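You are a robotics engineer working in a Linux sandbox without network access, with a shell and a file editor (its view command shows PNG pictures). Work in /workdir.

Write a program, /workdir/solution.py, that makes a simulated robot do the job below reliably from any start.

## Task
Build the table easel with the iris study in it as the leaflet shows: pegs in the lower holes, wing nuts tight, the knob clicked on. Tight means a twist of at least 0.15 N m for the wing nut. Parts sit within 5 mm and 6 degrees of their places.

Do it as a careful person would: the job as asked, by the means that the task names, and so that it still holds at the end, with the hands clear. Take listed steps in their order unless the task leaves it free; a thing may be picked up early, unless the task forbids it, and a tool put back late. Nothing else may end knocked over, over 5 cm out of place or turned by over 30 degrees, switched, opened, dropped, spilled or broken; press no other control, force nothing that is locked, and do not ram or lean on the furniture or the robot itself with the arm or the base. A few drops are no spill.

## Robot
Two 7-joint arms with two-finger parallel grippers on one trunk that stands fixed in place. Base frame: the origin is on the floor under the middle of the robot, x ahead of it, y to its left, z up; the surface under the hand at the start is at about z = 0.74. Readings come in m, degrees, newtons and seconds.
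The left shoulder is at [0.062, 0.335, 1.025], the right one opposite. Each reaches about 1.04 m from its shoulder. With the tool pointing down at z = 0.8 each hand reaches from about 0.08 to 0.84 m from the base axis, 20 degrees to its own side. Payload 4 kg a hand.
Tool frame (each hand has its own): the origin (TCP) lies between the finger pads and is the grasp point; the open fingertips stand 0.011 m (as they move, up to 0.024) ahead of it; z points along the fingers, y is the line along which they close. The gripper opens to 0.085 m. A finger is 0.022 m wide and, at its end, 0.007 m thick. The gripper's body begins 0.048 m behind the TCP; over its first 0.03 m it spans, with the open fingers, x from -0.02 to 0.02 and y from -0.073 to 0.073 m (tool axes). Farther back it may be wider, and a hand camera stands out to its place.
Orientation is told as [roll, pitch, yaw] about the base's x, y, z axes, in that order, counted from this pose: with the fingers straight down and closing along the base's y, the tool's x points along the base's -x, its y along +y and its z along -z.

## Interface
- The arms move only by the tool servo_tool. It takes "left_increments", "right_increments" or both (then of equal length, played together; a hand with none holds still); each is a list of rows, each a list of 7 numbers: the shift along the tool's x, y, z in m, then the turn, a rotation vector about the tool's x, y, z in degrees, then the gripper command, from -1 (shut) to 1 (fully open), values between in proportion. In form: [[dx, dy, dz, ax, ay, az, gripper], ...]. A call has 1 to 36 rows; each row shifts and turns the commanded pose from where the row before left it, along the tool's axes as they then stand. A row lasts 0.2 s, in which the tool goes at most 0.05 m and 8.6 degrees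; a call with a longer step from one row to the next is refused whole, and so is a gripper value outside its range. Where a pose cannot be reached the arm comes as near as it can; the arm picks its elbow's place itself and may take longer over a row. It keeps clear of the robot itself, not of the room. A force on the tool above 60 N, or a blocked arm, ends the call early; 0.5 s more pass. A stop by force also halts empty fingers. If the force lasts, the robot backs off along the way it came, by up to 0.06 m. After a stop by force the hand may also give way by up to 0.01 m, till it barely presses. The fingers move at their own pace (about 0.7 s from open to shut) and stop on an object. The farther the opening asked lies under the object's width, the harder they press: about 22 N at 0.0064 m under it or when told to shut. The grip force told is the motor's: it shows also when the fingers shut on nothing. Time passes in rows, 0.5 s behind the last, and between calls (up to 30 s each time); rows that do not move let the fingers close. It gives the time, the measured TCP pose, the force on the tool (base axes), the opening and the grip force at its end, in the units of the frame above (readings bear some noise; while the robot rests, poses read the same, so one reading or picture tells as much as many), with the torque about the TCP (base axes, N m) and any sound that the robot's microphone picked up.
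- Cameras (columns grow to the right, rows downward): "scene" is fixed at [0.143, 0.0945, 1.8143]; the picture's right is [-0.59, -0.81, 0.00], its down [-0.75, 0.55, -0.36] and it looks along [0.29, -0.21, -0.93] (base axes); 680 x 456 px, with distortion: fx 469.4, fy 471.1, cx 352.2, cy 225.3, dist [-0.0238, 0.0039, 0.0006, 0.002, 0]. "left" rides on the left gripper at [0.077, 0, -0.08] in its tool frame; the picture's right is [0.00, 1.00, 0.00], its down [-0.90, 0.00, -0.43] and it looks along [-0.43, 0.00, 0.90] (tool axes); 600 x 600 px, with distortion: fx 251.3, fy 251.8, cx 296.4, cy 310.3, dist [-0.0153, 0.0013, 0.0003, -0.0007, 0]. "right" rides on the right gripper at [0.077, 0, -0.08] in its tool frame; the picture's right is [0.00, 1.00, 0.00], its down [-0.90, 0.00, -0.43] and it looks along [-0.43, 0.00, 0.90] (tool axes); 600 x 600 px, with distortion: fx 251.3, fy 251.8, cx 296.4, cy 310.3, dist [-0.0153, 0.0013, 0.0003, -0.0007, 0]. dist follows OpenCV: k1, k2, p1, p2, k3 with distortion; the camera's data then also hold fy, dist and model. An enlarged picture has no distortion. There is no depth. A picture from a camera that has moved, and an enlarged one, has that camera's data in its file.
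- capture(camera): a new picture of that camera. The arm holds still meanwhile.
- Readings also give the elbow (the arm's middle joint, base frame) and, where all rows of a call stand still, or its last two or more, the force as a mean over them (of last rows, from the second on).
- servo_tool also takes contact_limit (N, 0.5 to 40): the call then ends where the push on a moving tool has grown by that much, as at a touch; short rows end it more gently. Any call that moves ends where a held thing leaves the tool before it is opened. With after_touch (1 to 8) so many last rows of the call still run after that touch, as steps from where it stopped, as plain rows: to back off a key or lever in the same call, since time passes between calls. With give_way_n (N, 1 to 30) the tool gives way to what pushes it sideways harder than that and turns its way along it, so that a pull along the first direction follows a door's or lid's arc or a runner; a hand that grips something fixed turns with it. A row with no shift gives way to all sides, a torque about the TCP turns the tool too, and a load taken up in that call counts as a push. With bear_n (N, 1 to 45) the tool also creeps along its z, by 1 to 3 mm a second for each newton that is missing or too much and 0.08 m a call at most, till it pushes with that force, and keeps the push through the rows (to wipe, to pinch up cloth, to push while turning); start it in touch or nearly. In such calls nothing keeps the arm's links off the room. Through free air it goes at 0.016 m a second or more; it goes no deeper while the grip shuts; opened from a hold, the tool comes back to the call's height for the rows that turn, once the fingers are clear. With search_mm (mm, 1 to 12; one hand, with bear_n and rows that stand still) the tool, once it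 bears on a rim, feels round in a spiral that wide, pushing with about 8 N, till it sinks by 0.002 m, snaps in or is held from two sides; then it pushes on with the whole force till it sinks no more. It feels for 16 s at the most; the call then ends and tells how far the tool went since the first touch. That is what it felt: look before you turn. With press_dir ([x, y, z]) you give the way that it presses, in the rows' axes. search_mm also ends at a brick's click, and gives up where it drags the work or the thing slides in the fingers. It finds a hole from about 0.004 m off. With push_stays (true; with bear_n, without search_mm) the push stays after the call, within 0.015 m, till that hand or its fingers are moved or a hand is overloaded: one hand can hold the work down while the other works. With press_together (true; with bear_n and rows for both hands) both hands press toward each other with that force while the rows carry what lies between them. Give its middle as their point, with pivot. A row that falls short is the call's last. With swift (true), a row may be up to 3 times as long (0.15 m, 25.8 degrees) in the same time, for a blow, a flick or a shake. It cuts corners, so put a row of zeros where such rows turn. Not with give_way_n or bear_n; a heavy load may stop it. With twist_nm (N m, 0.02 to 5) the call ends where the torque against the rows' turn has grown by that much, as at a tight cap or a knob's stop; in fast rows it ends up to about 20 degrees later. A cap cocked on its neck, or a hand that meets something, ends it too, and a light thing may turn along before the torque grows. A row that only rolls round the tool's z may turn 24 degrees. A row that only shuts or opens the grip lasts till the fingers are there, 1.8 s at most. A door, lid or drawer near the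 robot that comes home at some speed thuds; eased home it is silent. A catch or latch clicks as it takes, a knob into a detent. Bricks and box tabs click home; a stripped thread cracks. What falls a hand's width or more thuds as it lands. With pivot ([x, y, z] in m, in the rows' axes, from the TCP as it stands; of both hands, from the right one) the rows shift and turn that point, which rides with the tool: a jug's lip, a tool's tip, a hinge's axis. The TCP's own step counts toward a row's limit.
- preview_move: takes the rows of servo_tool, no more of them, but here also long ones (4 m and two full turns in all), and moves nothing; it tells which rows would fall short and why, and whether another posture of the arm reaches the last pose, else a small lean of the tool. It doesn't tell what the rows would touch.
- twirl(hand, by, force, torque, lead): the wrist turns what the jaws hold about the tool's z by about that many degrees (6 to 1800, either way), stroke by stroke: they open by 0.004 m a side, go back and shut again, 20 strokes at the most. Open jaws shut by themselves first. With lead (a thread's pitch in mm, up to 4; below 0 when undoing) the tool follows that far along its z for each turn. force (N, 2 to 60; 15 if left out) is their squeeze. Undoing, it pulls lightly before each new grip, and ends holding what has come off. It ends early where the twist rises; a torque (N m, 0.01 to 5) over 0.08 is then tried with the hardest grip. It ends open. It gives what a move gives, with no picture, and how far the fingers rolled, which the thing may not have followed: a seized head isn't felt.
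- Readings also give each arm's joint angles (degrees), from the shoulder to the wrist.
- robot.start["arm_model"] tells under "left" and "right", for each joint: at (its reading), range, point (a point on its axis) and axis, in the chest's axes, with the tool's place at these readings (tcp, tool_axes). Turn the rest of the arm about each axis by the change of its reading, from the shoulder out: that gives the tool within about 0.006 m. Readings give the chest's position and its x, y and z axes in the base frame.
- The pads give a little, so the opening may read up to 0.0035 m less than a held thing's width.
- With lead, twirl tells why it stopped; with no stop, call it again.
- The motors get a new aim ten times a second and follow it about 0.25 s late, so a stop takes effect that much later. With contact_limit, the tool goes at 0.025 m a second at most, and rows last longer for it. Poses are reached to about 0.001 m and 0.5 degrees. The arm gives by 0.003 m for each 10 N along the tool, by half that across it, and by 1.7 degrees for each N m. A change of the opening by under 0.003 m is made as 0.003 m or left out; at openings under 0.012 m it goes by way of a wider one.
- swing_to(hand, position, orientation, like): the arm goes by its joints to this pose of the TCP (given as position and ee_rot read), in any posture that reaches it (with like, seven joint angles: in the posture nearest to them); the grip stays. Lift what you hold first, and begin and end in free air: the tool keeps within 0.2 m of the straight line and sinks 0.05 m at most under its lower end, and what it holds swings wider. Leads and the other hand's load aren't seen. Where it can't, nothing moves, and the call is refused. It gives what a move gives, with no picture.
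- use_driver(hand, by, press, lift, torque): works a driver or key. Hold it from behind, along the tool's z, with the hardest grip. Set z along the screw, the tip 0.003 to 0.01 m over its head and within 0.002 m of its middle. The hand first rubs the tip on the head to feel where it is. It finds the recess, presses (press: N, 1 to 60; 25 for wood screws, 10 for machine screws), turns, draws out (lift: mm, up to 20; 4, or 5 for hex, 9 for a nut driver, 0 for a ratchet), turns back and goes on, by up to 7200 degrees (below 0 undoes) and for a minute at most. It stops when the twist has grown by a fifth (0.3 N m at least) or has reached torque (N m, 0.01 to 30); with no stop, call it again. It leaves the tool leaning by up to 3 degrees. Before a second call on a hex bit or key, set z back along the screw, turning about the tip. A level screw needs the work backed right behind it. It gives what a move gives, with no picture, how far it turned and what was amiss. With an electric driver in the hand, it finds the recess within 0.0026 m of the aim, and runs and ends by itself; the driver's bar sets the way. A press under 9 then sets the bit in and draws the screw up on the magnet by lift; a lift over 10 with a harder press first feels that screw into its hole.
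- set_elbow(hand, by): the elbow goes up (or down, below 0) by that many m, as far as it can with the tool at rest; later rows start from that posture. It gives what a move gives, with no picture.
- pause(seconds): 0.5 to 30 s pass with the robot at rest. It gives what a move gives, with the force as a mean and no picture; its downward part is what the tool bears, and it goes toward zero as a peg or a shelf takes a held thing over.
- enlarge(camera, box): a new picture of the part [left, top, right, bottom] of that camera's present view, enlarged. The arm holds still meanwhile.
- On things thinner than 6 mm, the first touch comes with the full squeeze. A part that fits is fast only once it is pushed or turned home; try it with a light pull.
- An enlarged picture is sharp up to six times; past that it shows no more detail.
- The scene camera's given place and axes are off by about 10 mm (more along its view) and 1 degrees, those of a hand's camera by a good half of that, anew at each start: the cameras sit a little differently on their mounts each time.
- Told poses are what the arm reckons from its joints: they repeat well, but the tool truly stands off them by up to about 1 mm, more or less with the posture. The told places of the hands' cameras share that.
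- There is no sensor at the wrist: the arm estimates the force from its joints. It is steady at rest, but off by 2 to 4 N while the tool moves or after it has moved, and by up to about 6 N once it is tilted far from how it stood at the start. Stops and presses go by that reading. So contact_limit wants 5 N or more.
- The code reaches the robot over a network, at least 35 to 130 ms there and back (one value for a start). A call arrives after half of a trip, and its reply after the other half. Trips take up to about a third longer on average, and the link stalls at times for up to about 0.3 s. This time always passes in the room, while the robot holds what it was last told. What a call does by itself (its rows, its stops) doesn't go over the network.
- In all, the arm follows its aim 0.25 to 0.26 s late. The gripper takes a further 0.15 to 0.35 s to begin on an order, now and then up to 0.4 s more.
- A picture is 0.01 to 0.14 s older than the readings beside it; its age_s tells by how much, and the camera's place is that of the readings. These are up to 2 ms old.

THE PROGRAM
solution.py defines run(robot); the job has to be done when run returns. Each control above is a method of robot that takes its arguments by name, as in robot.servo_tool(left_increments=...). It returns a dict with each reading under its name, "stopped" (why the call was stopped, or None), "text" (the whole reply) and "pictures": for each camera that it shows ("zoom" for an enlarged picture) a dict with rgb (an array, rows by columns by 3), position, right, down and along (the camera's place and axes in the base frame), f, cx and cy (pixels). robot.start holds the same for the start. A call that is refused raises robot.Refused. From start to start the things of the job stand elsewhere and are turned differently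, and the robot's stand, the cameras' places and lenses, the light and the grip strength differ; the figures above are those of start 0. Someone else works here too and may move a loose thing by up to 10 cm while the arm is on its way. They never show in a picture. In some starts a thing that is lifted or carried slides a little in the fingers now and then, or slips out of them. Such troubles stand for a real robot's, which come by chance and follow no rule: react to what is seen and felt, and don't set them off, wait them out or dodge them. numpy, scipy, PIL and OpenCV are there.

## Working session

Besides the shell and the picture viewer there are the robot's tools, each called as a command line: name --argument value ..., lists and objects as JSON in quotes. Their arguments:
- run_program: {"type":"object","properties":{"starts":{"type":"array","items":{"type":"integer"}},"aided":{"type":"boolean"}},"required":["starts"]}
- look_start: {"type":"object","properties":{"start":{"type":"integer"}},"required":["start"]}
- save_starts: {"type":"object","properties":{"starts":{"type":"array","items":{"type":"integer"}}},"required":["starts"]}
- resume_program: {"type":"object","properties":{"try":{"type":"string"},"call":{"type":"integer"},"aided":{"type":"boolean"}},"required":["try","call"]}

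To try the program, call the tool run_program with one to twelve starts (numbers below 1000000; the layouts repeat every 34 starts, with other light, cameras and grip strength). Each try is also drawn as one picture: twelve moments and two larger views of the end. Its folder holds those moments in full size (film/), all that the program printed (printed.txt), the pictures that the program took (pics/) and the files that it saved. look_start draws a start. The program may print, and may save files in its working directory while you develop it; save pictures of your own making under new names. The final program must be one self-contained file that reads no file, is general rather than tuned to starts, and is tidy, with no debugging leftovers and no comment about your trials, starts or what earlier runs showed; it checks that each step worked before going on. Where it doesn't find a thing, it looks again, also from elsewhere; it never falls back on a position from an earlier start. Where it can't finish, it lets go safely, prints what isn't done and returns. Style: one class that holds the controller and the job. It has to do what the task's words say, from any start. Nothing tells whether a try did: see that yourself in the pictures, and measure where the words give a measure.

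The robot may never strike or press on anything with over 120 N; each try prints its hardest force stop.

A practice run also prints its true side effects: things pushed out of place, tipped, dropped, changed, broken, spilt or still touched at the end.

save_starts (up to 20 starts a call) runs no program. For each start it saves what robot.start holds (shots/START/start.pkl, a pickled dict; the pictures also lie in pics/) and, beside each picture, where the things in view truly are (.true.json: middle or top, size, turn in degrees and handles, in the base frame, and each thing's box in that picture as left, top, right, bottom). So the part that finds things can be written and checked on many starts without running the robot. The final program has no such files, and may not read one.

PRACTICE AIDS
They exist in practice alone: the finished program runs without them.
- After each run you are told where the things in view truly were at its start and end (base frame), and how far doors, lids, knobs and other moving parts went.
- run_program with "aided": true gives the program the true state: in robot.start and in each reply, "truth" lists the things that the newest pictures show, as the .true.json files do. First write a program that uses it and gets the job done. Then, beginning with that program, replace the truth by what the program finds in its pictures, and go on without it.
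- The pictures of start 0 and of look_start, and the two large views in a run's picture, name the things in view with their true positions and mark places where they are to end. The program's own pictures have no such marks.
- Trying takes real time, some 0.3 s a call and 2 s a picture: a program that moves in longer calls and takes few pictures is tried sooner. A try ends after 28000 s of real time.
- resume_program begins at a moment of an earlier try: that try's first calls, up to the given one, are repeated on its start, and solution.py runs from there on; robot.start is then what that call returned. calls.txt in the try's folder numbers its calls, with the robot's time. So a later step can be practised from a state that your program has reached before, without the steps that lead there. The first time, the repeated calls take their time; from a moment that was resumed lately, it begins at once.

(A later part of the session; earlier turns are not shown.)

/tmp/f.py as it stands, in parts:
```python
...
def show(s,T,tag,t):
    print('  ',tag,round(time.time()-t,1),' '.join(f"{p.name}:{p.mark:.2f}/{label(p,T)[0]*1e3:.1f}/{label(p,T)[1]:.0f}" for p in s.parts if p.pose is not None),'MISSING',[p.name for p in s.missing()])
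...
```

```bash
cd /workdir; for s in 3 8 6 11; do echo "=== $s"; stat -c '%y' runs/041_start$s/state*.pkl | sort | sed -n '1p;$p' | cut -c12-19 | tr '\n' ' '; echo; grep -E "^With|PLAN|site|survey" runs/041_start$s/printed.txt | sed -E 's/\(0\.[^)]*\)//g; s/camup -?[0-9.]*//g; s/cpu.*//' | cut -c1-110 | uniq | head -75; done
```

```text
=== 3
13:38:45 13:59:16 
[37 #19] survey done; missing [] mounts [-4.03  1.28 -4.94 -0.1  -0.06  0.34] [ 1.15  5.17  1.06 -0.88 -0.3  -
[37 #19] site [0.51 0.03] -60.0 done 0 
[37 #19] PLAN 0 foot right stage 1.11 w 72  tilt 15 dir 134  |  tilt 15 dir 40  
[86 #34] PLAN 0 clamp right stage 0.52 w 52  tilt 0 dir -102  |  tilt 0 dir -130  
[105 #48] PLAN 0 sole right seat 0.88 w 50  tilt 15 dir 135  |  tilt 15 dir 120  
[124 #62] PLAN 1 foot right seat 0.36 w 72  tilt 15 dir 40  |  tilt 15 dir 120  
[151 #84] PLAN 2 foot right seat 0.38 w 72  tilt 15 dir -45  |  tilt 15 dir -60  
[176 #105] PLAN 3 upright left seat 2.0 w 18  tilt 30 dir -136  |  tilt 60 dir 30  
[209 #127] PLAN 4 upright right stage 2.77 w 18  tilt 15 dir 45  |  tilt 15 dir -110  
[241 #143] PLAN 4 upright right seat 2.28 w 18  tilt 60 dir 70  |  tilt 30 dir 31  
[296 #188] PLAN 5 peg right seat 2.66 w 14  tilt 15 dir 60  |  tilt 33 dir 93  
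[331 #214] PLAN 6 peg right seat 2.17 w 14  tilt 15 dir 80  |  tilt 33 dir 92  
[360 #240] PLAN 7 trough left seat 1.17 w 34  tilt 0 dir 45  |  tilt 0 dir -165  
[409 #268] PLAN 8 ledge right stage 6.47 w 41  tilt 30 dir 18  |  tilt 30 dir -30  
[441 #285] PLAN 8 ledge right seat 2.49 w 58  tilt 30 dir 60  |  tilt 30 dir 121  
[479 #310] PLAN 9 rail right seat 1.07 w 28  tilt 0 dir 103  |  tilt 0 dir -123  
[508 #336] PLAN 10 nut left seat 2.26 w 34  tilt 0 dir 27  |  tilt 90 dir -120  
With 11 parts in place: the nut is not seen in its seat.
[710 #427] PLAN 11 nut right stage 4.7 w 9  tilt 30 dir 76  |  tilt 30 dir 80  
With 11 parts in place: the nut has rolled.
[733 #442] PLAN 11 nut right seat 2.09 w 33  tilt 0 dir 151  |  tilt 90 dir 105  
With 11 parts in place: the easel is not where it was.
[769 #463] PLAN 11 nut right seat 5.23 w 33  tilt 0 dir 162  |  tilt 90 dir 113  
With 11 parts in place: the nut did not come between the fingers.
[789 #473] PLAN 11 nut right seat 3.21 w 33  tilt 0 dir 114  |  tilt 90 dir 107  
With 11 parts in place: the nut did not come between the fingers.
[807 #483] PLAN 11 nut right stage 4.59 w 9  tilt 12 dir 57  |  tilt 30 dir 60  
With 11 parts in place: the nut has rolled.
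[825 #497] PLAN 11 nut right seat 6.26 w 33  tilt 0 dir 51  |  tilt 90 dir 107  
With 11 parts in place: the nut did not come between the fingers.
[840 #507] PLAN 11 nut right seat 1.8 w 34  tilt 45 dir 123  |  tilt 45 dir -40  
With 11 parts in place: the nut slipped out of the fingers.
With 11 parts in place: the nut is not to be found.
=== 8
13:38:39 14:00:38 
[37 #19] survey done; missing [] mounts [ -7.67   3.12 -13.18  -0.14  -0.32   0.07] [ 1.04 -2.46 -0.28 -0.09  
[37 #19] site [0.56 0.1 ] -135.0 done 0 
[37 #19] PLAN 0 foot right stage 0.67 w 30  tilt 15 dir 41  |  tilt 15 dir -50  
[90 #33] PLAN 0 upright left stage 3.27 w 18  tilt 0 dir -70  |  tilt 0 dir 150  
[120 #49] PLAN 0 clamp right stage 1.35 w 47  tilt 0 dir -63  |  tilt 0 dir -40  
[146 #64] PLAN 0 sole left stage 4.48 w 42  tilt 30 dir 46  |  tilt 30 dir 70  
[176 #81] PLAN 0 sole left seat 0.76 w 50  tilt 0 dir -20  |  tilt 0 dir -135  
[200 #95] PLAN 1 foot right seat 0.55 w 72  tilt 15 dir 40  |  tilt 15 dir 45  
[234 #119] PLAN 2 foot right seat 2.96 w 30  tilt 45 dir 45  |  tilt 45 dir -45  
[309 #175] PLAN 3 upright left seat 2.12 w 18  tilt 30 dir -30  |  tilt 60 dir -46  
[367 #205] PLAN 4 upright right stage 4.8 w 18  tilt 30 dir 43  |  tilt 30 dir -50  
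With 4 parts in place: the upright is not where it was.
[381 #209] PLAN 4 upright right stage 4.58 w 18  tilt 30 dir 23  |  tilt 30 dir -50  
[401 #223] PLAN 4 upright right seat 3.68 w 18  tilt 30 dir 130  |  tilt 60 dir 134  
[462 #275] PLAN 5 peg left seat 2.73 w 14  tilt 15 dir 59  |  tilt 34 dir 16  
[515 #316] PLAN 6 peg right seat 3.34 w 14  tilt 15 dir 24  |  tilt 34 dir 15  
[559 #348] PLAN 7 trough left seat 0.59 w 34  tilt 0 dir -130  |  tilt 0 dir -14  
[596 #374] PLAN 8 ledge right stage 8.31 w 41  tilt 60 dir 30  |  tilt 60 dir 70  
[624 #390] PLAN 8 ledge left seat 5.52 w 58  tilt 30 dir -20  |  tilt 30 dir -136  
[686 #425] PLAN 9 rail right seat 2.08 w 28  tilt 15 dir -50  |  tilt 15 dir 44  
[724 #451] PLAN 10 nut left seat 2.38 w 34  tilt 0 dir -109  |  tilt 90 dir -46  
With 10 parts in place: the easel is not where it was.
With 10 parts in place: the nut has rolled.
[804 #488] PLAN 10 nut left stage 2.52 w 34  tilt 0 dir 117  |  tilt 0 dir 50  
With 10 parts in place: the nut has rolled.
[842 #506] PLAN 10 nut left seat 4.78 w 33  tilt 0 dir -99  |  tilt 90 dir -103  
With 10 parts in place: the nut did not come between the fingers.
[862 #516] PLAN 10 nut left seat 5.04 w 34  tilt 15 dir 81  |  tilt 105 dir -46  
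With 10 parts in place: swing_to was refused: it found no way there; nothing moved.
[914 #543] PLAN 10 nut right stage 4.46 w 9  tilt 48 dir 141  |  tilt 30 dir 140  
With 10 parts in place: the nut has rolled.
[936 #557] PLAN 10 nut left seat 3.38 w 33  tilt 0 dir 58  |  tilt 90 dir -49  
With 10 parts in place: the nut did not come between the fingers.
[982 #577] PLAN 10 nut left seat 2.5 w 33  tilt 0 dir 96  |  tilt 90 dir -103  
With 10 parts in place: the nut does not go into its seat.
[1104 #670] PLAN 10 nut left seat 5.49 w 33  tilt 0 dir -127  |  tilt 90 dir -103  
With 10 parts in place: the nut did not come between the fingers.
[1129 #681] PLAN 10 nut left seat 6.44 w 34  tilt 15 dir -107  |  tilt 75 dir 14  
With 10 parts in place: the nut has rolled.
=== 6
13:38:33 14:31:55 
[32 #19] survey done; missing [] mounts [ 1.18 -0.07  6.8   0.29 -0.39 -0.18] [ 1.88  0.27  2.6   0.11 -0.24  
[32 #19] site [ 0.62 -0.07] -46.58 done 1 
[32 #19] PLAN 1 peg right stage 2.46 w 14  tilt 0 dir -153  |  tilt 0 dir -10  
[80 #33] PLAN 1 clamp right stage 0.39 w 47  tilt 0 dir -45  |  tilt 0 dir -0  
[98 #47] PLAN 1 foot left seat 0.93 w 72  tilt 15 dir 45  |  tilt 15 dir -47  
[154 #94] PLAN 2 foot right seat 0.26 w 72  tilt 0 dir -40  |  tilt 0 dir -32  
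[219 #153] PLAN 3 upright left seat 2.02 w 18  tilt 45 dir -130  |  tilt 45 dir 42  
[251 #175] PLAN 4 upright right stage 3.68 w 18  tilt 45 dir 71  |  tilt 45 dir 50  
[283 #191] PLAN 4 upright right seat 2.64 w 18  tilt 15 dir -130  |  tilt 75 dir 42  
[328 #220] PLAN 5 peg right seat 2.47 w 14  tilt 15 dir 82  |  tilt 33 dir 104  
[358 #245] PLAN 6 peg left seat 2.44 w 14  tilt 15 dir -10  |  tilt 33 dir -20  
[394 #271] PLAN 7 trough right seat 1.01 w 34  tilt 0 dir -134  |  tilt 0 dir 28  
With 7 parts in place: the trough slipped out of the fingers.
With 7 parts in place: there is no way to bring the trough to its seat.
[498 #329] PLAN 7 trough left seat 0.98 w 34  tilt 0 dir -127  |  tilt 0 dir 28  
[531 #354] PLAN 8 ledge right stage 5.2 w 58  tilt 30 dir 19  |  tilt 30 dir 40  
[570 #372] PLAN 8 ledge left seat 3.58 w 58  tilt 30 dir -140  |  tilt 30 dir -48  
[629 #401] PLAN 9 rail right seat 1.56 w 28  tilt 0 dir -177  |  tilt 0 dir -22  
[670 #428] PLAN 10 nut right seat 3.97 w 34  tilt 15 dir -1  |  tilt 105 dir 42  
With 10 parts in place: the easel is not where it was.
With 10 parts in place: the nut has rolled.
[728 #453] PLAN 10 nut right stage 5.11 w 9  tilt 30 dir 11  |  tilt 30 dir 20  
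With 10 parts in place: the nut has rolled.
[758 #469] PLAN 10 nut left seat 3.49 w 33  tilt 0 dir -48  |  tilt 90 dir -90  
[940 #548] PLAN 11 nut right stage 6.25 w 9  tilt 48 dir 89  |  tilt 30 dir 160  
With 11 parts in place: the nut has rolled.
[967 #564] PLAN 11 nut right seat 3.12 w 33  tilt 0 dir 59  |  tilt 90 dir 84  
With 11 parts in place: the nut did not come between the fingers.
[990 #576] PLAN 11 nut left seat 1.24 w 34  tilt 30 dir -92  |  tilt 30 dir -63  
With 12 parts in place: the nut is not seen in its seat.
[1206 #681] PLAN 12 mast left seat 2.21 w 10  tilt 45 dir -138  |  tilt 45 dir -48  
With 12 parts in place: the mast does not go into its seat.
[1335 #778] PLAN 12 mast left seat 2.85 w 10  tilt 45 dir -138  |  tilt 45 dir -48  
[1398 #810] PLAN 13 study left seat 1.29 w 12  tilt 15 dir -14  |  tilt 15 dir -48  
[1444 #843] PLAN 14 clamp right seat 1.41 w 47  tilt 0 dir -0  |  tilt 0 dir 19  
[1483 #869] PLAN 15 knob right seat 1.49 w 22  tilt 15 dir -111  |  tilt 15 dir -48  
With 15 parts in place: the knob does not go into its seat.
[1594 #961] PLAN 15 knob left seat 1.39 w 22  tilt 15 dir -86  |  tilt 15 dir -48  
With 15 parts in place: the knob does not go into its seat.
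[1702 #1050] PLAN 15 knob right seat 1.57 w 22  tilt 15 dir -56  |  tilt 15 dir -47  
With 15 parts in place: the knob does not go into its seat.
[1810 #1138] PLAN 15 knob right seat 1.73 w 22  tilt 15 dir -171  |  tilt 15 dir -48  
=== 11
13:38:40 14:05:39 
[37 #19] survey done; missing [] mounts [ 1.63 -3.81  2.52 -0.43 -0.35 -0.22] [ 0.52 -3.86  7.15 -0.25  0.09 -
[37 #19] site [ 0.61 -0.05] -45.0 done 0 
[37 #19] PLAN 0 foot left stage 0.66 w 30  tilt 30 dir -44  |  tilt 30 dir -30  
[93 #34] PLAN 0 peg right stage 2.63 w 14  tilt 0 dir 27  |  tilt 0 dir 70  
[120 #49] PLAN 0 nut left stage 2.2 w 34  tilt 0 dir 0  |  tilt 58 dir -130  
[147 #64] PLAN 0 knob right stage 3.41 w 22  tilt 0 dir 136  |  tilt 0 dir 150  
[172 #79] PLAN 0 sole left seat 0.56 w 50  tilt 15 dir -38  |  tilt 15 dir -45  
[196 #94] PLAN 1 foot left seat 0.16 w 72  tilt 0 dir -39  |  tilt 0 dir -45  
[226 #121] PLAN 2 foot right seat 1.36 w 72  tilt 30 dir 60  |  tilt 30 dir -45  
[277 #156] PLAN 3 upright left stage 3.21 w 18  tilt 0 dir -122  |  tilt 0 dir -170  
[311 #173] PLAN 3 upright left seat 2.95 w 18  tilt 45 dir 10  |  tilt 45 dir 45  
[345 #195] PLAN 4 upright right stage 4.01 w 18  tilt 30 dir 44  |  tilt 30 dir 10  
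[380 #212] PLAN 4 upright right seat 2.5 w 18  tilt 15 dir -170  |  tilt 75 dir 45  
With 4 parts in place: the easel is not where it was.
[451 #244] PLAN 4 upright right seat 3.64 w 18  tilt 15 dir -170  |  tilt 75 dir 45  
[494 #267] PLAN 5 peg right seat 2.56 w 14  tilt 15 dir 70  |  tilt 33 dir 107  
With 5 parts in place: the peg does not go into its seat.
[593 #358] PLAN 5 peg right seat 2.13 w 14  tilt 15 dir 31  |  tilt 33 dir -32  
[629 #388] PLAN 6 peg right seat 2.53 w 14  tilt 15 dir 70  |  tilt 33 dir 92  
[666 #417] PLAN 7 trough left seat 1.04 w 34  tilt 0 dir -136  |  tilt 0 dir -161  
[706 #445] PLAN 8 ledge right seat 5.07 w 58  tilt 30 dir 29  |  tilt 30 dir -60  
With 8 parts in place: the ledge did not come between the fingers.
[737 #458] PLAN 8 ledge right seat 6.04 w 58  tilt 45 dir 31  |  tilt 45 dir -60  
[789 #485] PLAN 9 rail right seat 1.46 w 28  tilt 0 dir 129  |  tilt 0 dir -44  
[826 #511] PLAN 10 nut left seat 1.03 w 13  tilt 0 dir 72  |  tilt 0 dir -40  
[992 #593] PLAN shove nut left 9.24  tilt 55 dir -60   tilt 55 dir -60 
[1055 #611] PLAN shove nut left 9.14  tilt 55 dir -60   tilt 55 dir -60 
[1109 #626] PLAN shove nut left 9.15  tilt 55 dir -60   tilt 55 dir -60 
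With 11 parts in place: there is no way to bring the nut to its seat.
With 11 parts in place: the nut is not to be found.
With 11 parts in place: there is no way to bring the nut to its seat.
With 11 parts in place: the nut is not to be found.
With 11 parts in place: there is no way to bring the nut to its seat.
With 11 parts in place: the nut is not to be found.
With 11 parts in place: there is no way to bring the nut to its seat.
```

View /workdir/runs/041_start6/film.png

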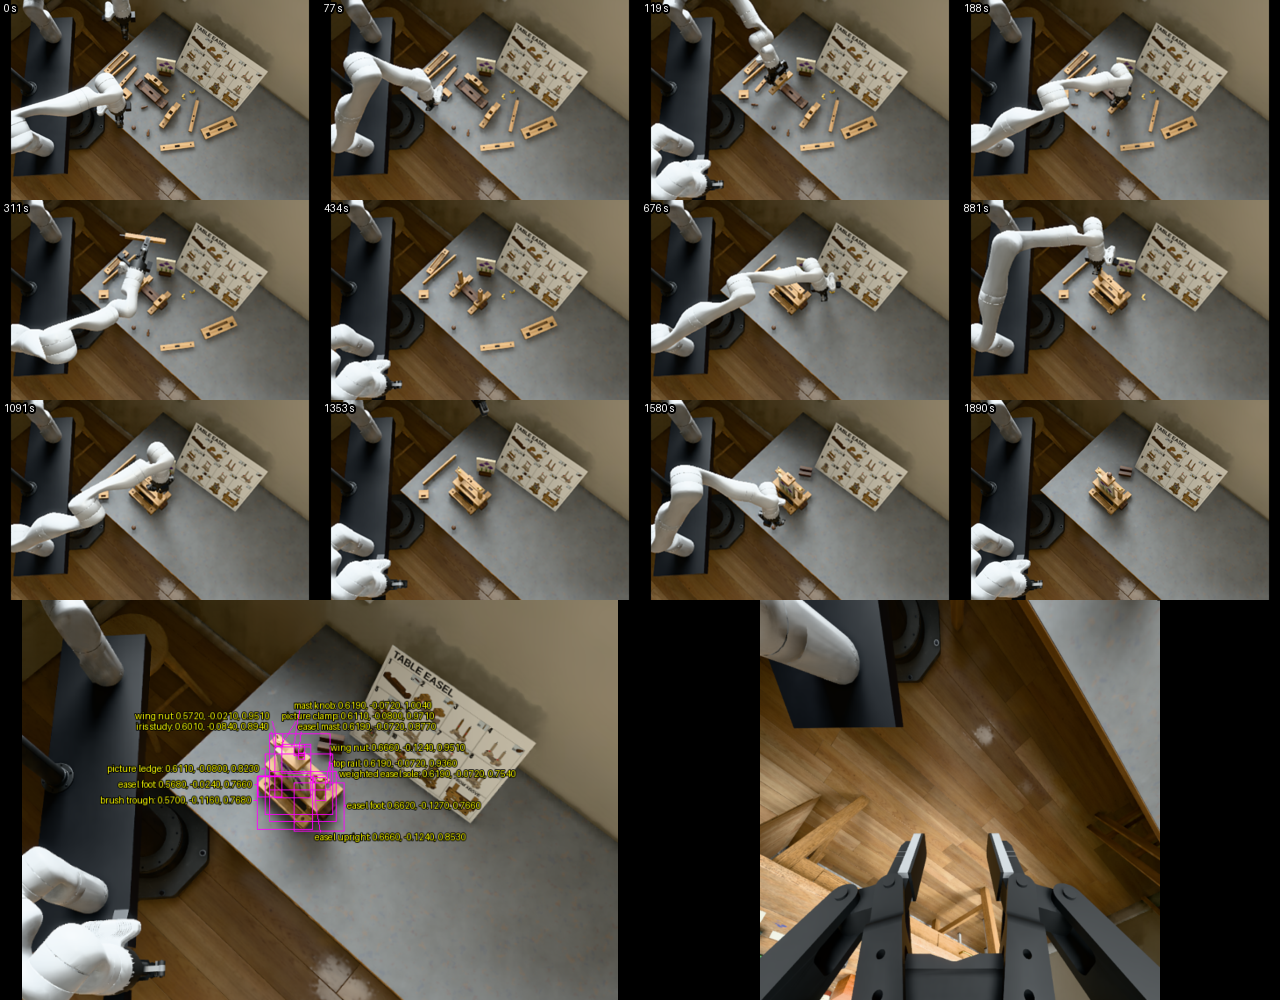

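```bash
cd /workdir && cat > dev/show.sh <<'EOF'
#!/bin/bash
# show.sh run t0 t1 [width]
awk -v a=$2 -v b=$3 '{ if (match($0,/^\[[0-9]+/)) t=substr($0,2,RLENGTH-1)+0; if (t>=a && t<=b) print }' /workdir/runs/$1/printed.txt | sed -E 's/stopped in row ([0-9]+) \([a-z]+ hand\): the force.*/STOP row \1/; s/  +/ /g; s/\[ /[/g; s/ time: .*//; s/call servo_tool //' | grep -v "verify" | cut -c1-${4:-170}
EOF
chmod +x dev/show.sh; dev/show.sh 041_start6 98 394
```

```text
[98 #47] look clamp mark 0.95 True share 0.97 moved [-0.47 0.38] 0.0 true [1.07 0.88 0. ]
[98 #47] PLAN 1 foot left seat 0.93 w 72 (0.641,-0.019,0.777) tilt 15 dir 45 camup -0.3 | (0.564,-0.010,0.777) tilt 15 dir -47 camup -0.3 cpu 0.91
[107 #50] look foot mark 0.83 True share 0.96 moved [-0.19 -0. ] 0.05 true [-0.06 0.24 0. ]
[118 #57] hold True 244 0.91 slid [0.07 0.44 -0.77] [-0.01 -1.04 -0.02] true [0.13 0.03 -1.02]
[118 #57] easel 105 0.95 [0.26 0.17 -0.61 1.02]
[120 #59] meas approach off [0.67 -0.05 21.06] [-0.08 0.14 -0.46] part [242. 0.88] mates [102. 0.92] F [-1.6 0.6 0.8]
[120 #59] insight [181.78 228.07]
[121 #61] meas insert off [-0.2 -0.73 22.14] [-0.07 0.26 0.04] part [246. 0.91] mates [97. 0.94] F [-0.5 0.7 1.2]
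[126 #65] ['push', 'push'] F [-1.5 0.1 3.8] STOP row 4
[128 #66] ['push', 'push'] F [-0.5 0.4 4.1] STOP row 2
[128 #66] push drive left 19.19 F [-0.5 0.4 4.1]
[128 #68] meas drive off [-0.11 0.09 22.01] [0.21 0.05 0.08] part [242. 0.92] mates [91. 0.92] F [0.3 0.1 -1.4]
[132 #71] ['push', 'push'] F [-1.1 -1.4 2.1] STOP row 5
[133 #72] ['push', 'push'] F [-0.6 0.6 1.5] STOP row 2
[133 #72] push drive left 14.74 F [-0.6 0.6 1.5]
[134 #74] meas drive off [-0.08 0.03 17.14] [0.25 0.02 0.07] part [236. 0.88] mates [102. 0.95] F [-0.7 0.3 -0.1]
[138 #77] ['push', 'push'] F [0.2 0.4 2.7] STOP row 4
[139 #78] ['push', 'push'] F [-2.1 -0.2 1.5] STOP row 3
[139 #78] push drive left 14.66 F [-2.1 -0.2 1.5]
[140 #80] meas drive off [-0.62 0.08 17.54] [0.13 -0.19 0.06] part [236. 0.85] mates [102. 0.95] F [0.4 -1.5 0.7]
[144 #83] ['push', 'push'] F [-0.7 0.6 1.5] STOP row 4
[145 #84] ['push', 'push'] F [-0.3 -0.1 1.9] STOP row 2
[145 #84] push drive left 15.02 F [-0.3 -0.1 1.9]
[145 #86] meas drive off [-0.64 -0.32 17.7 ] [0.09 -0.13 -0.03] part [236. 0.9] mates [101. 0.92] F [-1.6 0.1 -1. ]
[150 #89] ['push', 'push'] F [0.9 0.9 1.3] STOP row 5
[150 #90] OFF ['drive', 'push', 'push', 'go'] 3.14 0.2 F [-0.1 2.1 5.3] [10.9 55.6 -38.6 86.3 46.4 38.8 159.8]
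[150 #90] push drive left 3.14 F [-0.1 2.1 5.3]
[150 #91] meas drive off [-0.19 0.04 0.87] [-0.09 -0.06 -0.11] part [214. 0.9] mates [93. 0.95] F [-0.1 2.1 5.3]
[152 #92] OFF ['advance', 'seat', 'let_go', 'set_jaws'] 3.19 0.2 F [1.7 0.8 0.6] [10.9 55.5 -38.5 86.4 46.4 38.8 159.7]
[154 #93] OFF ['advance', 'seat', 'let_go', 'run_through'] 3.46 0.0 F [-1. -0.8 0.6] [7.3 49. -43.4 88. 42.6 44.4 162.3]
[154 #94] seated True foot [146. 0.94] [-0.4 0.04 0.94] [-0.11 -0.08 0.01] true [0.07 0.17 -0.38]
[154 #94] PLAN 2 foot right seat 0.26 w 72 (0.718,-0.196,0.777) tilt 0 dir -40 camup -0.0 | (0.669,-0.122,0.777) tilt 0 dir -32 camup -0.0 cpu 1.23
[163 #97] look foot mark 0.94 True share 0.97 moved [-0.3 0.07] 0.0 true [-0.19 1.06 0. ]
[172 #104] hold True 273 0.92 slid [-0.94 0.27 -0.43] [-0.12 -0.57 0.03] true [0.02 0.21 -0.07]
[172 #104] easel 178 0.91 [-0.47 -0.13 -0.5 2.46]
[174 #106] meas approach off [-0. -0.58 21.87] [0.01 -0.33 0.02] part [276. 0.91] mates [176. 0.92] F [-0.4 -1.4 0.7]
[174 #106] insight [106.52 223.03]
[174 #108] meas insert off [0.05 -0.5 21.55] [0.01 -0.29 0.01] part [277. 0.91] mates [177. 0.94] F [-0.3 -1.3 0.7]
[180 #112] ['push', 'push'] F [-1.5 -1.3 1.2] STOP row 4
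[181 #113] ['push', 'push'] F [-1.3 -1.3 1.8] STOP row 3
[181 #113] push drive left 18.29 F [-1.3 -1.3 1.8]
[182 #115] meas drive off [-0.57 -0.03 21.44] [0.35 0.08 0.13] part [277. 0.91] mates [176. 0.9] F [-1.3 -1.3 -0.1]
[186 #118] ['push', 'push'] F [-0.2 0.6 -0.6] STOP row 4
[187 #119] ['push', 'push'] F [-0.6 -0.2 0.7] STOP row 4
[188 #120] ['push', 'push'] F [-0.2 -1. 0. ] STOP row 3
[188 #120] push drive left 14.05 F [-0.2 -1. 0. ]
[189 #122] meas drive off [-0.19 0.72 17.14] [-0.28 0.1 0.62] part [272. 0.92] mates [169. 0.95] F [-0.6 -1.2 -0.7]
[192 #125] ['push', 'push'] F [-1.4 0.1 1.5] STOP row 3
[194 #126] ['push', 'push'] F [-1.2 -0.1 1.7] STOP row 3
[194 #126] push drive left 18.27 F [-1.2 -0.1 1.7]
[194 #128] meas drive off [-0.42 -0.2 21.09] [0.46 0.11 0.23] part [277. 0.91] mates [177. 0.9] F [-0.5 0. -0.7]
[198 #131] ['push', 'push'] F [-0.6 -2.7 1. ] STOP row 4
[199 #132] ['push', 'push'] F [-0.9 -2.6 1. ] STOP row 3
[199 #132] push drive left 18.08 F [-0.9 -2.6 1. ]
[200 #134] meas drive off [-1.34 -0.35 21.45] [0.07 -0.16 -0.22] part [277. 0.9] mates [177. 0.93] F [0. -1.3 0. ]
[204 #137] ['push', 'push'] F [-1.4 -0.7 1.3] STOP row 4
[205 #138] ['push', 'push'] F [-1.6 -1. 1.3] STOP row 3
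[205 #138] push drive left 18.4 F [-1.6 -1. 1.3]
[206 #140] meas drive off [-1.02 -0.22 20.98] [0.07 -0.04 0.43] part [276. 0.9] mates [175. 0.92] F [-1. 0. -0.1]
[210 #143] ['push', 'push'] F [-1.2 -1.4 1.2] STOP row 4
[211 #144] ['push', 'push'] F [-1.6 -1.7 1.2] STOP row 3
[211 #144] push drive left 18.08 F [-1.6 -1.7 1.2]
[212 #146] meas drive off [-1.16 -0.25 21.15] [0.23 -0.05 -0. ] part [275. 0.9] mates [174. 0.93] F [-1.4 -1.3 -1. ]
[216 #149] ['push', 'push'] F [-1.2 -0.3 1.9] STOP row 6
[216 #149] push drive left 2.35 F [-1.2 -0.3 1.9]
[216 #150] meas drive off [0.44 -0.22 0.13] [0.17 0.32 0.08] part [251. 0.9] mates [214. 0.95] F [-1.2 -0.3 1.9]
[219 #153] seated True foot [153. 0.94] [0.34 0.02 0.1 ] [0.09 0.37 0.08] true [0.31 0.01 -0.1 ]
[219 #153] PLAN 3 upright left seat 2.02 w 18 (0.503,0.046,0.767) tilt 45 dir -130 camup 0.7 | (0.559,-0.032,0.871) tilt 45 dir 42 camup -0.7 cpu 1.58
[228 #156] look upright mark 0.98 True share 1.0 moved [1.22 1.26] 0.06 true [-0.83 -0.83 0. ]
[239 #163] hold True 127 0.91 slid [0.25 0.01 1.8 ] [0.02 -0.72 -0.02] true [-0.17 0.71 -0.56]
[239 #163] easel 338 0.91 [-0.04 -0.6 0.22 0.3 ]
[241 #165] meas approach off [-0.06 -1.08 45.85] [-0.07 0.14 0.09] part [115. 0.95] mates [214. 0.9] F [-2. -0.1 1. ]
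[241 #165] insight [98.18 244.38]
[242 #167] meas insert off [-0.56 -0.77 45.97] [-0.16 0.15 0.08] part [115. 0.97] mates [194. 0.91] F [-1.5 0.1 0.5]
[248 #171] push drive left 2.62 F [-0.8 -0.2 3.2]
[248 #172] meas drive off [-0.01 -0.74 0.47] [-0.11 -0.06 0.04] part [122. 0.89] mates [193. 0.89] F [-0.8 -0.2 3.2]
[251 #175] seated True upright [108. 0.93] [-0.11 -0.59 0.5 ] [-0.2 0.09 0.63] true [0.29 0.33 -1.52]
[251 #175] PLAN 4 upright right stage 3.68 w 18 (0.841,-0.215,0.767) tilt 45 dir 71 camup 0.7 | (0.490,0.028,0.767) tilt 45 dir 50 camup 0.7 cpu 0.99
[262 #178] look upright mark 0.89 True share 0.98 moved [-0.81 -0.47] 0.08 true [0.07 1.62 0. ]
[270 #183] swing 2 right [-11. 77. -19. 26. -27. 70. 88.] -> [31. 19. -3. 119. -103. 11. 116.] load
[278 #186] hold True 142 0.92 slid [-1.86 -0.23 1.9 ] [-0.04 2.45 0. ] true [1.19 1.31 1.89]
[280 #188] push lay left 1.62 F [-0.9 -2. 2.5]
[283 #191] look upright mark 0.94 True share 0.99 moved [-0.86 -0.66] 0.04 true [0.13 0.34 0. ]
[283 #191] PLAN 4 upright right seat 2.64 w 18 (0.489,0.028,0.768) tilt 15 dir -130 camup -0.3 | (0.652,-0.138,0.837) tilt 75 dir 42 camup 1.0 cpu 0.23
[283 #191] swing 2 right [50. 38. 22. 124. -135. 32. 144.] -> [33. 58. -20. 56. 18. 83. -1.] 
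[292 #193] look upright mark 0.97 True share 0.97 moved [0.25 0.28] 0.08 true [-0.23 0.16 0. ]
[300 #199] swing 2 right [34. 54. -19. 53. 16. 90. 1.] -> [-37. 43. -52. 118. -140. 31. -172.] load
[300 #200] swing 1 right [34. 54. -19. 53. 16. 90. 1.] -> [-2. 49. -36. 86. -62. 61. -86.] load
[300 #201] swing 0 right [34. 54. -19. 53. 16. 90. 1.] -> [16. 51. -27. 69. -23. 75. -42.] load
[304 #202] swing 0 right [16. 51. -26. 69. -24. 76. -42.] -> [-2. 49. -36. 86. -62. 61. -86.] load
[307 #203] swing 1 right [-1. 48. -34. 86. -63. 61. -85.] -> [-37. 43. -52. 118. -140. 31. -172.] load
[307 #204] swing 0 right [-1. 48. -34. 86. -63. 61. -85.] -> [-19. 46. -43. 102. -101. 46. -129.] load
[311 #205] swing 0 right [-18. 45. -42. 102. -102. 47. -129.] -> [-37. 43. -52. 118. -140. 31. -172.] load
[316 #208] hold True 188 0.86 slid [0.88 -0.07 2.59] [0.01 -1.38 0.07] true [0.83 1.84 0.36]
[316 #208] easel 93 0.94 [-0.05 -1.1 0.11 -2.05]
[317 #210] meas approach off [0.56 -0.04 46.84] [0.07 -0.25 -0.5 ] part [180. 0.86] mates [112. 0.97] F [-2.1 -4.3 2.3]
[317 #210] insight [25.57 96.76]
[318 #212] meas insert off [1.45 -1.05 46.7 ] [0.01 -0.29 0.01] part [183. 0.83] mates [113. 0.91] F [-2.1 -4.2 3.3]
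[325 #216] push drive left 1.63 F [-1.9 -1.3 5. ]
[325 #217] meas drive off [0.45 -0.16 -0.26] [0.1 -0.24 0.03] part [146. 0.82] mates [0. 0.] F [-1.9 -1.3 5. ]
[328 #220] seated True upright [133. 0.93] [0.46 0.69 -0.22] [0.09 0.04 0.48] true [-0.17 1.81 0.22]
[328 #220] PLAN 5 peg right seat 2.47 w 14 (0.591,-0.303,0.768) tilt 15 dir 82 camup -0.3 | (0.558,-0.049,0.828) tilt 33 dir 104 camup -0.2 cpu 0.79
[335 #222] look peg mark 0.76 True share 0.9 moved [-0.02 0.55] 0.22 true [0.03 -0.2 0. ]
[344 #229] hold True 61 0.69 slid [-0.69 0.14 -0.18] [-0.06 0.16 -0.21] true [-0.06 0.01 -0.43]
[344 #229] easel 251 0.83 [0.07 0.82 0.54 -4.37]
[346 #231] meas approach off [-0.19 -24.8 -0.16] [0.2 -0.02 0.04] part [62. 0.73] mates [79. 0.86] F [-0.3 -1.3 0.7]
[346 #231] insight [11.75 237.08]
[347 #233] meas insert off [-0.09 -24.16 0.24] [0.16 -0.03 0.05] part [62. 0.71] mates [81. 0.88] F [0.1 -1. 0.4]
[352 #238] easel 279 0.83 [-0.29 -0.32 0.48]
[352 #238] meas drive off [-0.06 -12.38 0.51] [0.15 0.07 0.12] part [53. 0.74] mates [71. 0.87] F [-1.6 -2.6 0.1]
[353 #240] easel 286 0.76 [-0.03 0.07 0.37]
[353 #240] meas drive off [0.44 -7.22 0.97] [0.34 -0. 0.12] part [49. 0.73] mates [64. 0.89] F [-1.5 -1.6 1. ]
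[355 #242] easel 302 0.67 [0.11 0.28 1.04]
[355 #242] meas drive off [-0.31 -0.51 1.01] [0.2 0.08 0.04] part [47. 0.6] mates [57. 0.91] F [-1.8 -2.8 0.8]
[358 #245] seated True peg [44. 0.64] [-0.64 -0.74 0.28] [-0.01 0.1 -0.02] true [0.41 1.23 -1.84]
[358 #245] PLAN 6 peg left seat 2.44 w 14 (0.402,-0.118,0.768) tilt 15 dir -10 camup -0.3 | (0.638,-0.136,0.829) tilt 33 dir -20 camup -0.2 cpu 0.83
[370 #248] look peg mark 0.86 True share 0.88 moved [1.52 0.92] 0.24 true [-0.76 -0.27 0. ]
[379 #255] hold True 54 0.65 slid [-0.31 0.12 -0.46] [-0.02 -0.8 -0.05] true [-0.55 0.06 -0.68]
[379 #255] easel 257 0.81 [-0.15 1.63 0.29 -2.13]
[380 #257] meas approach off [-0.28 -23.29 -0.99] [0.48 -0.19 0.12] part [56. 0.8] mates [85. 0.91] F [-0.1 -0.7 0.6]
[380 #257] insight [13.92 280.02]
[382 #259] meas insert off [-0.34 -23.81 -0.35] [-0.27 -0.13 -0.05] part [55. 0.71] mates [82. 0.93] F [-0.9 -0.6 1.5]
[387 #264] easel 275 0.75 [-0.04 0.04 0.68]
[387 #264] meas drive off [0.09 -13.52 0.42] [-0.39 0.11 -0.16] part [57. 0.74] mates [75. 0.84] F [-0.1 -0.6 0. ]
[388 #266] easel 287 0.6 [-0.19 -0.05 -1.58]
[388 #266] meas drive off [0.14 -6.75 0.34] [-0.07 -0.62 -0.15] part [42. 0.83] mates [65. 0.88] F [-0.2 -1.8 1.5]
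[390 #268] easel 306 0.79 [0.29 0.05 -0.06]
[390 #268] meas drive off [0.3 -0.43 0.11] [0. -0.04 -0.17] part [40. 0.72] mates [57. 0.88] F [-1.1 -0.6 1.7]
[394 #271] seated True peg [44. 0.73] [0.35 -0.62 -0.55] [-0.21 -0.3 -0.35] true [0.53 0.11 -1.16]
[394 #271] PLAN 7 trough right seat 1.01 w 34 (0.442,0.144,0.765) tilt 0 dir -134 camup -0.0 | (0.580,-0.127,0.786) tilt 0 dir 28 camup 0.0 cpu 0.94
```

```bash
cd /workdir; ls; wc -l src/*; cat build.sh; cat dev/show.sh; ls runs | tail -10; free -m
```

```text
build.sh
dev
old
pics
runs
shots
solution.py
src
start0
   194 src/a_geom.py
   203 src/b_arm.py
   184 src/c_vision.py
   200 src/d_parts.py
   180 src/e_find.py
    85 src/m_class.py
   183 src/n_move.py
   389 src/o_plan.py
    88 src/p_look.py
   101 src/q_calib.py
   233 src/r_survey.py
   389 src/s_handle.py
   116 src/t_job.py
  2545 total
#!/bin/bash
# usage: build.sh [dev files...]
cd /workdir; cat src/[a-z]_*.py "$@" > solution.py; python3 -c "import ast;ast.parse(open('/workdir/solution.py').read())"; wc -l solution.py
#!/bin/bash
# show.sh run t0 t1 [width]
awk -v a=$2 -v b=$3 '{ if (match($0,/^\[[0-9]+/)) t=substr($0,2,RLENGTH-1)+0; if (t>=a && t<=b) print }' /workdir/runs/$1/printed.txt | sed -E 's/stopped in row ([0-9]+) \([a-z]+ hand\): the force.*/STOP row \1/; s/  +/ /g; s/\[ /[/g; s/ time: .*//; s/call servo_tool //' | grep -v "verify" | cut -c1-${4:-170}
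039_start17
039_start3
039_start33
039_start6
040_start0
040_start1
041_start11
041_start3
041_start6
041_start8
               total        used        free      shared  buff/cache   available
Mem:            3984         343        3130          13         741        3640
Swap:              0           0           0
```

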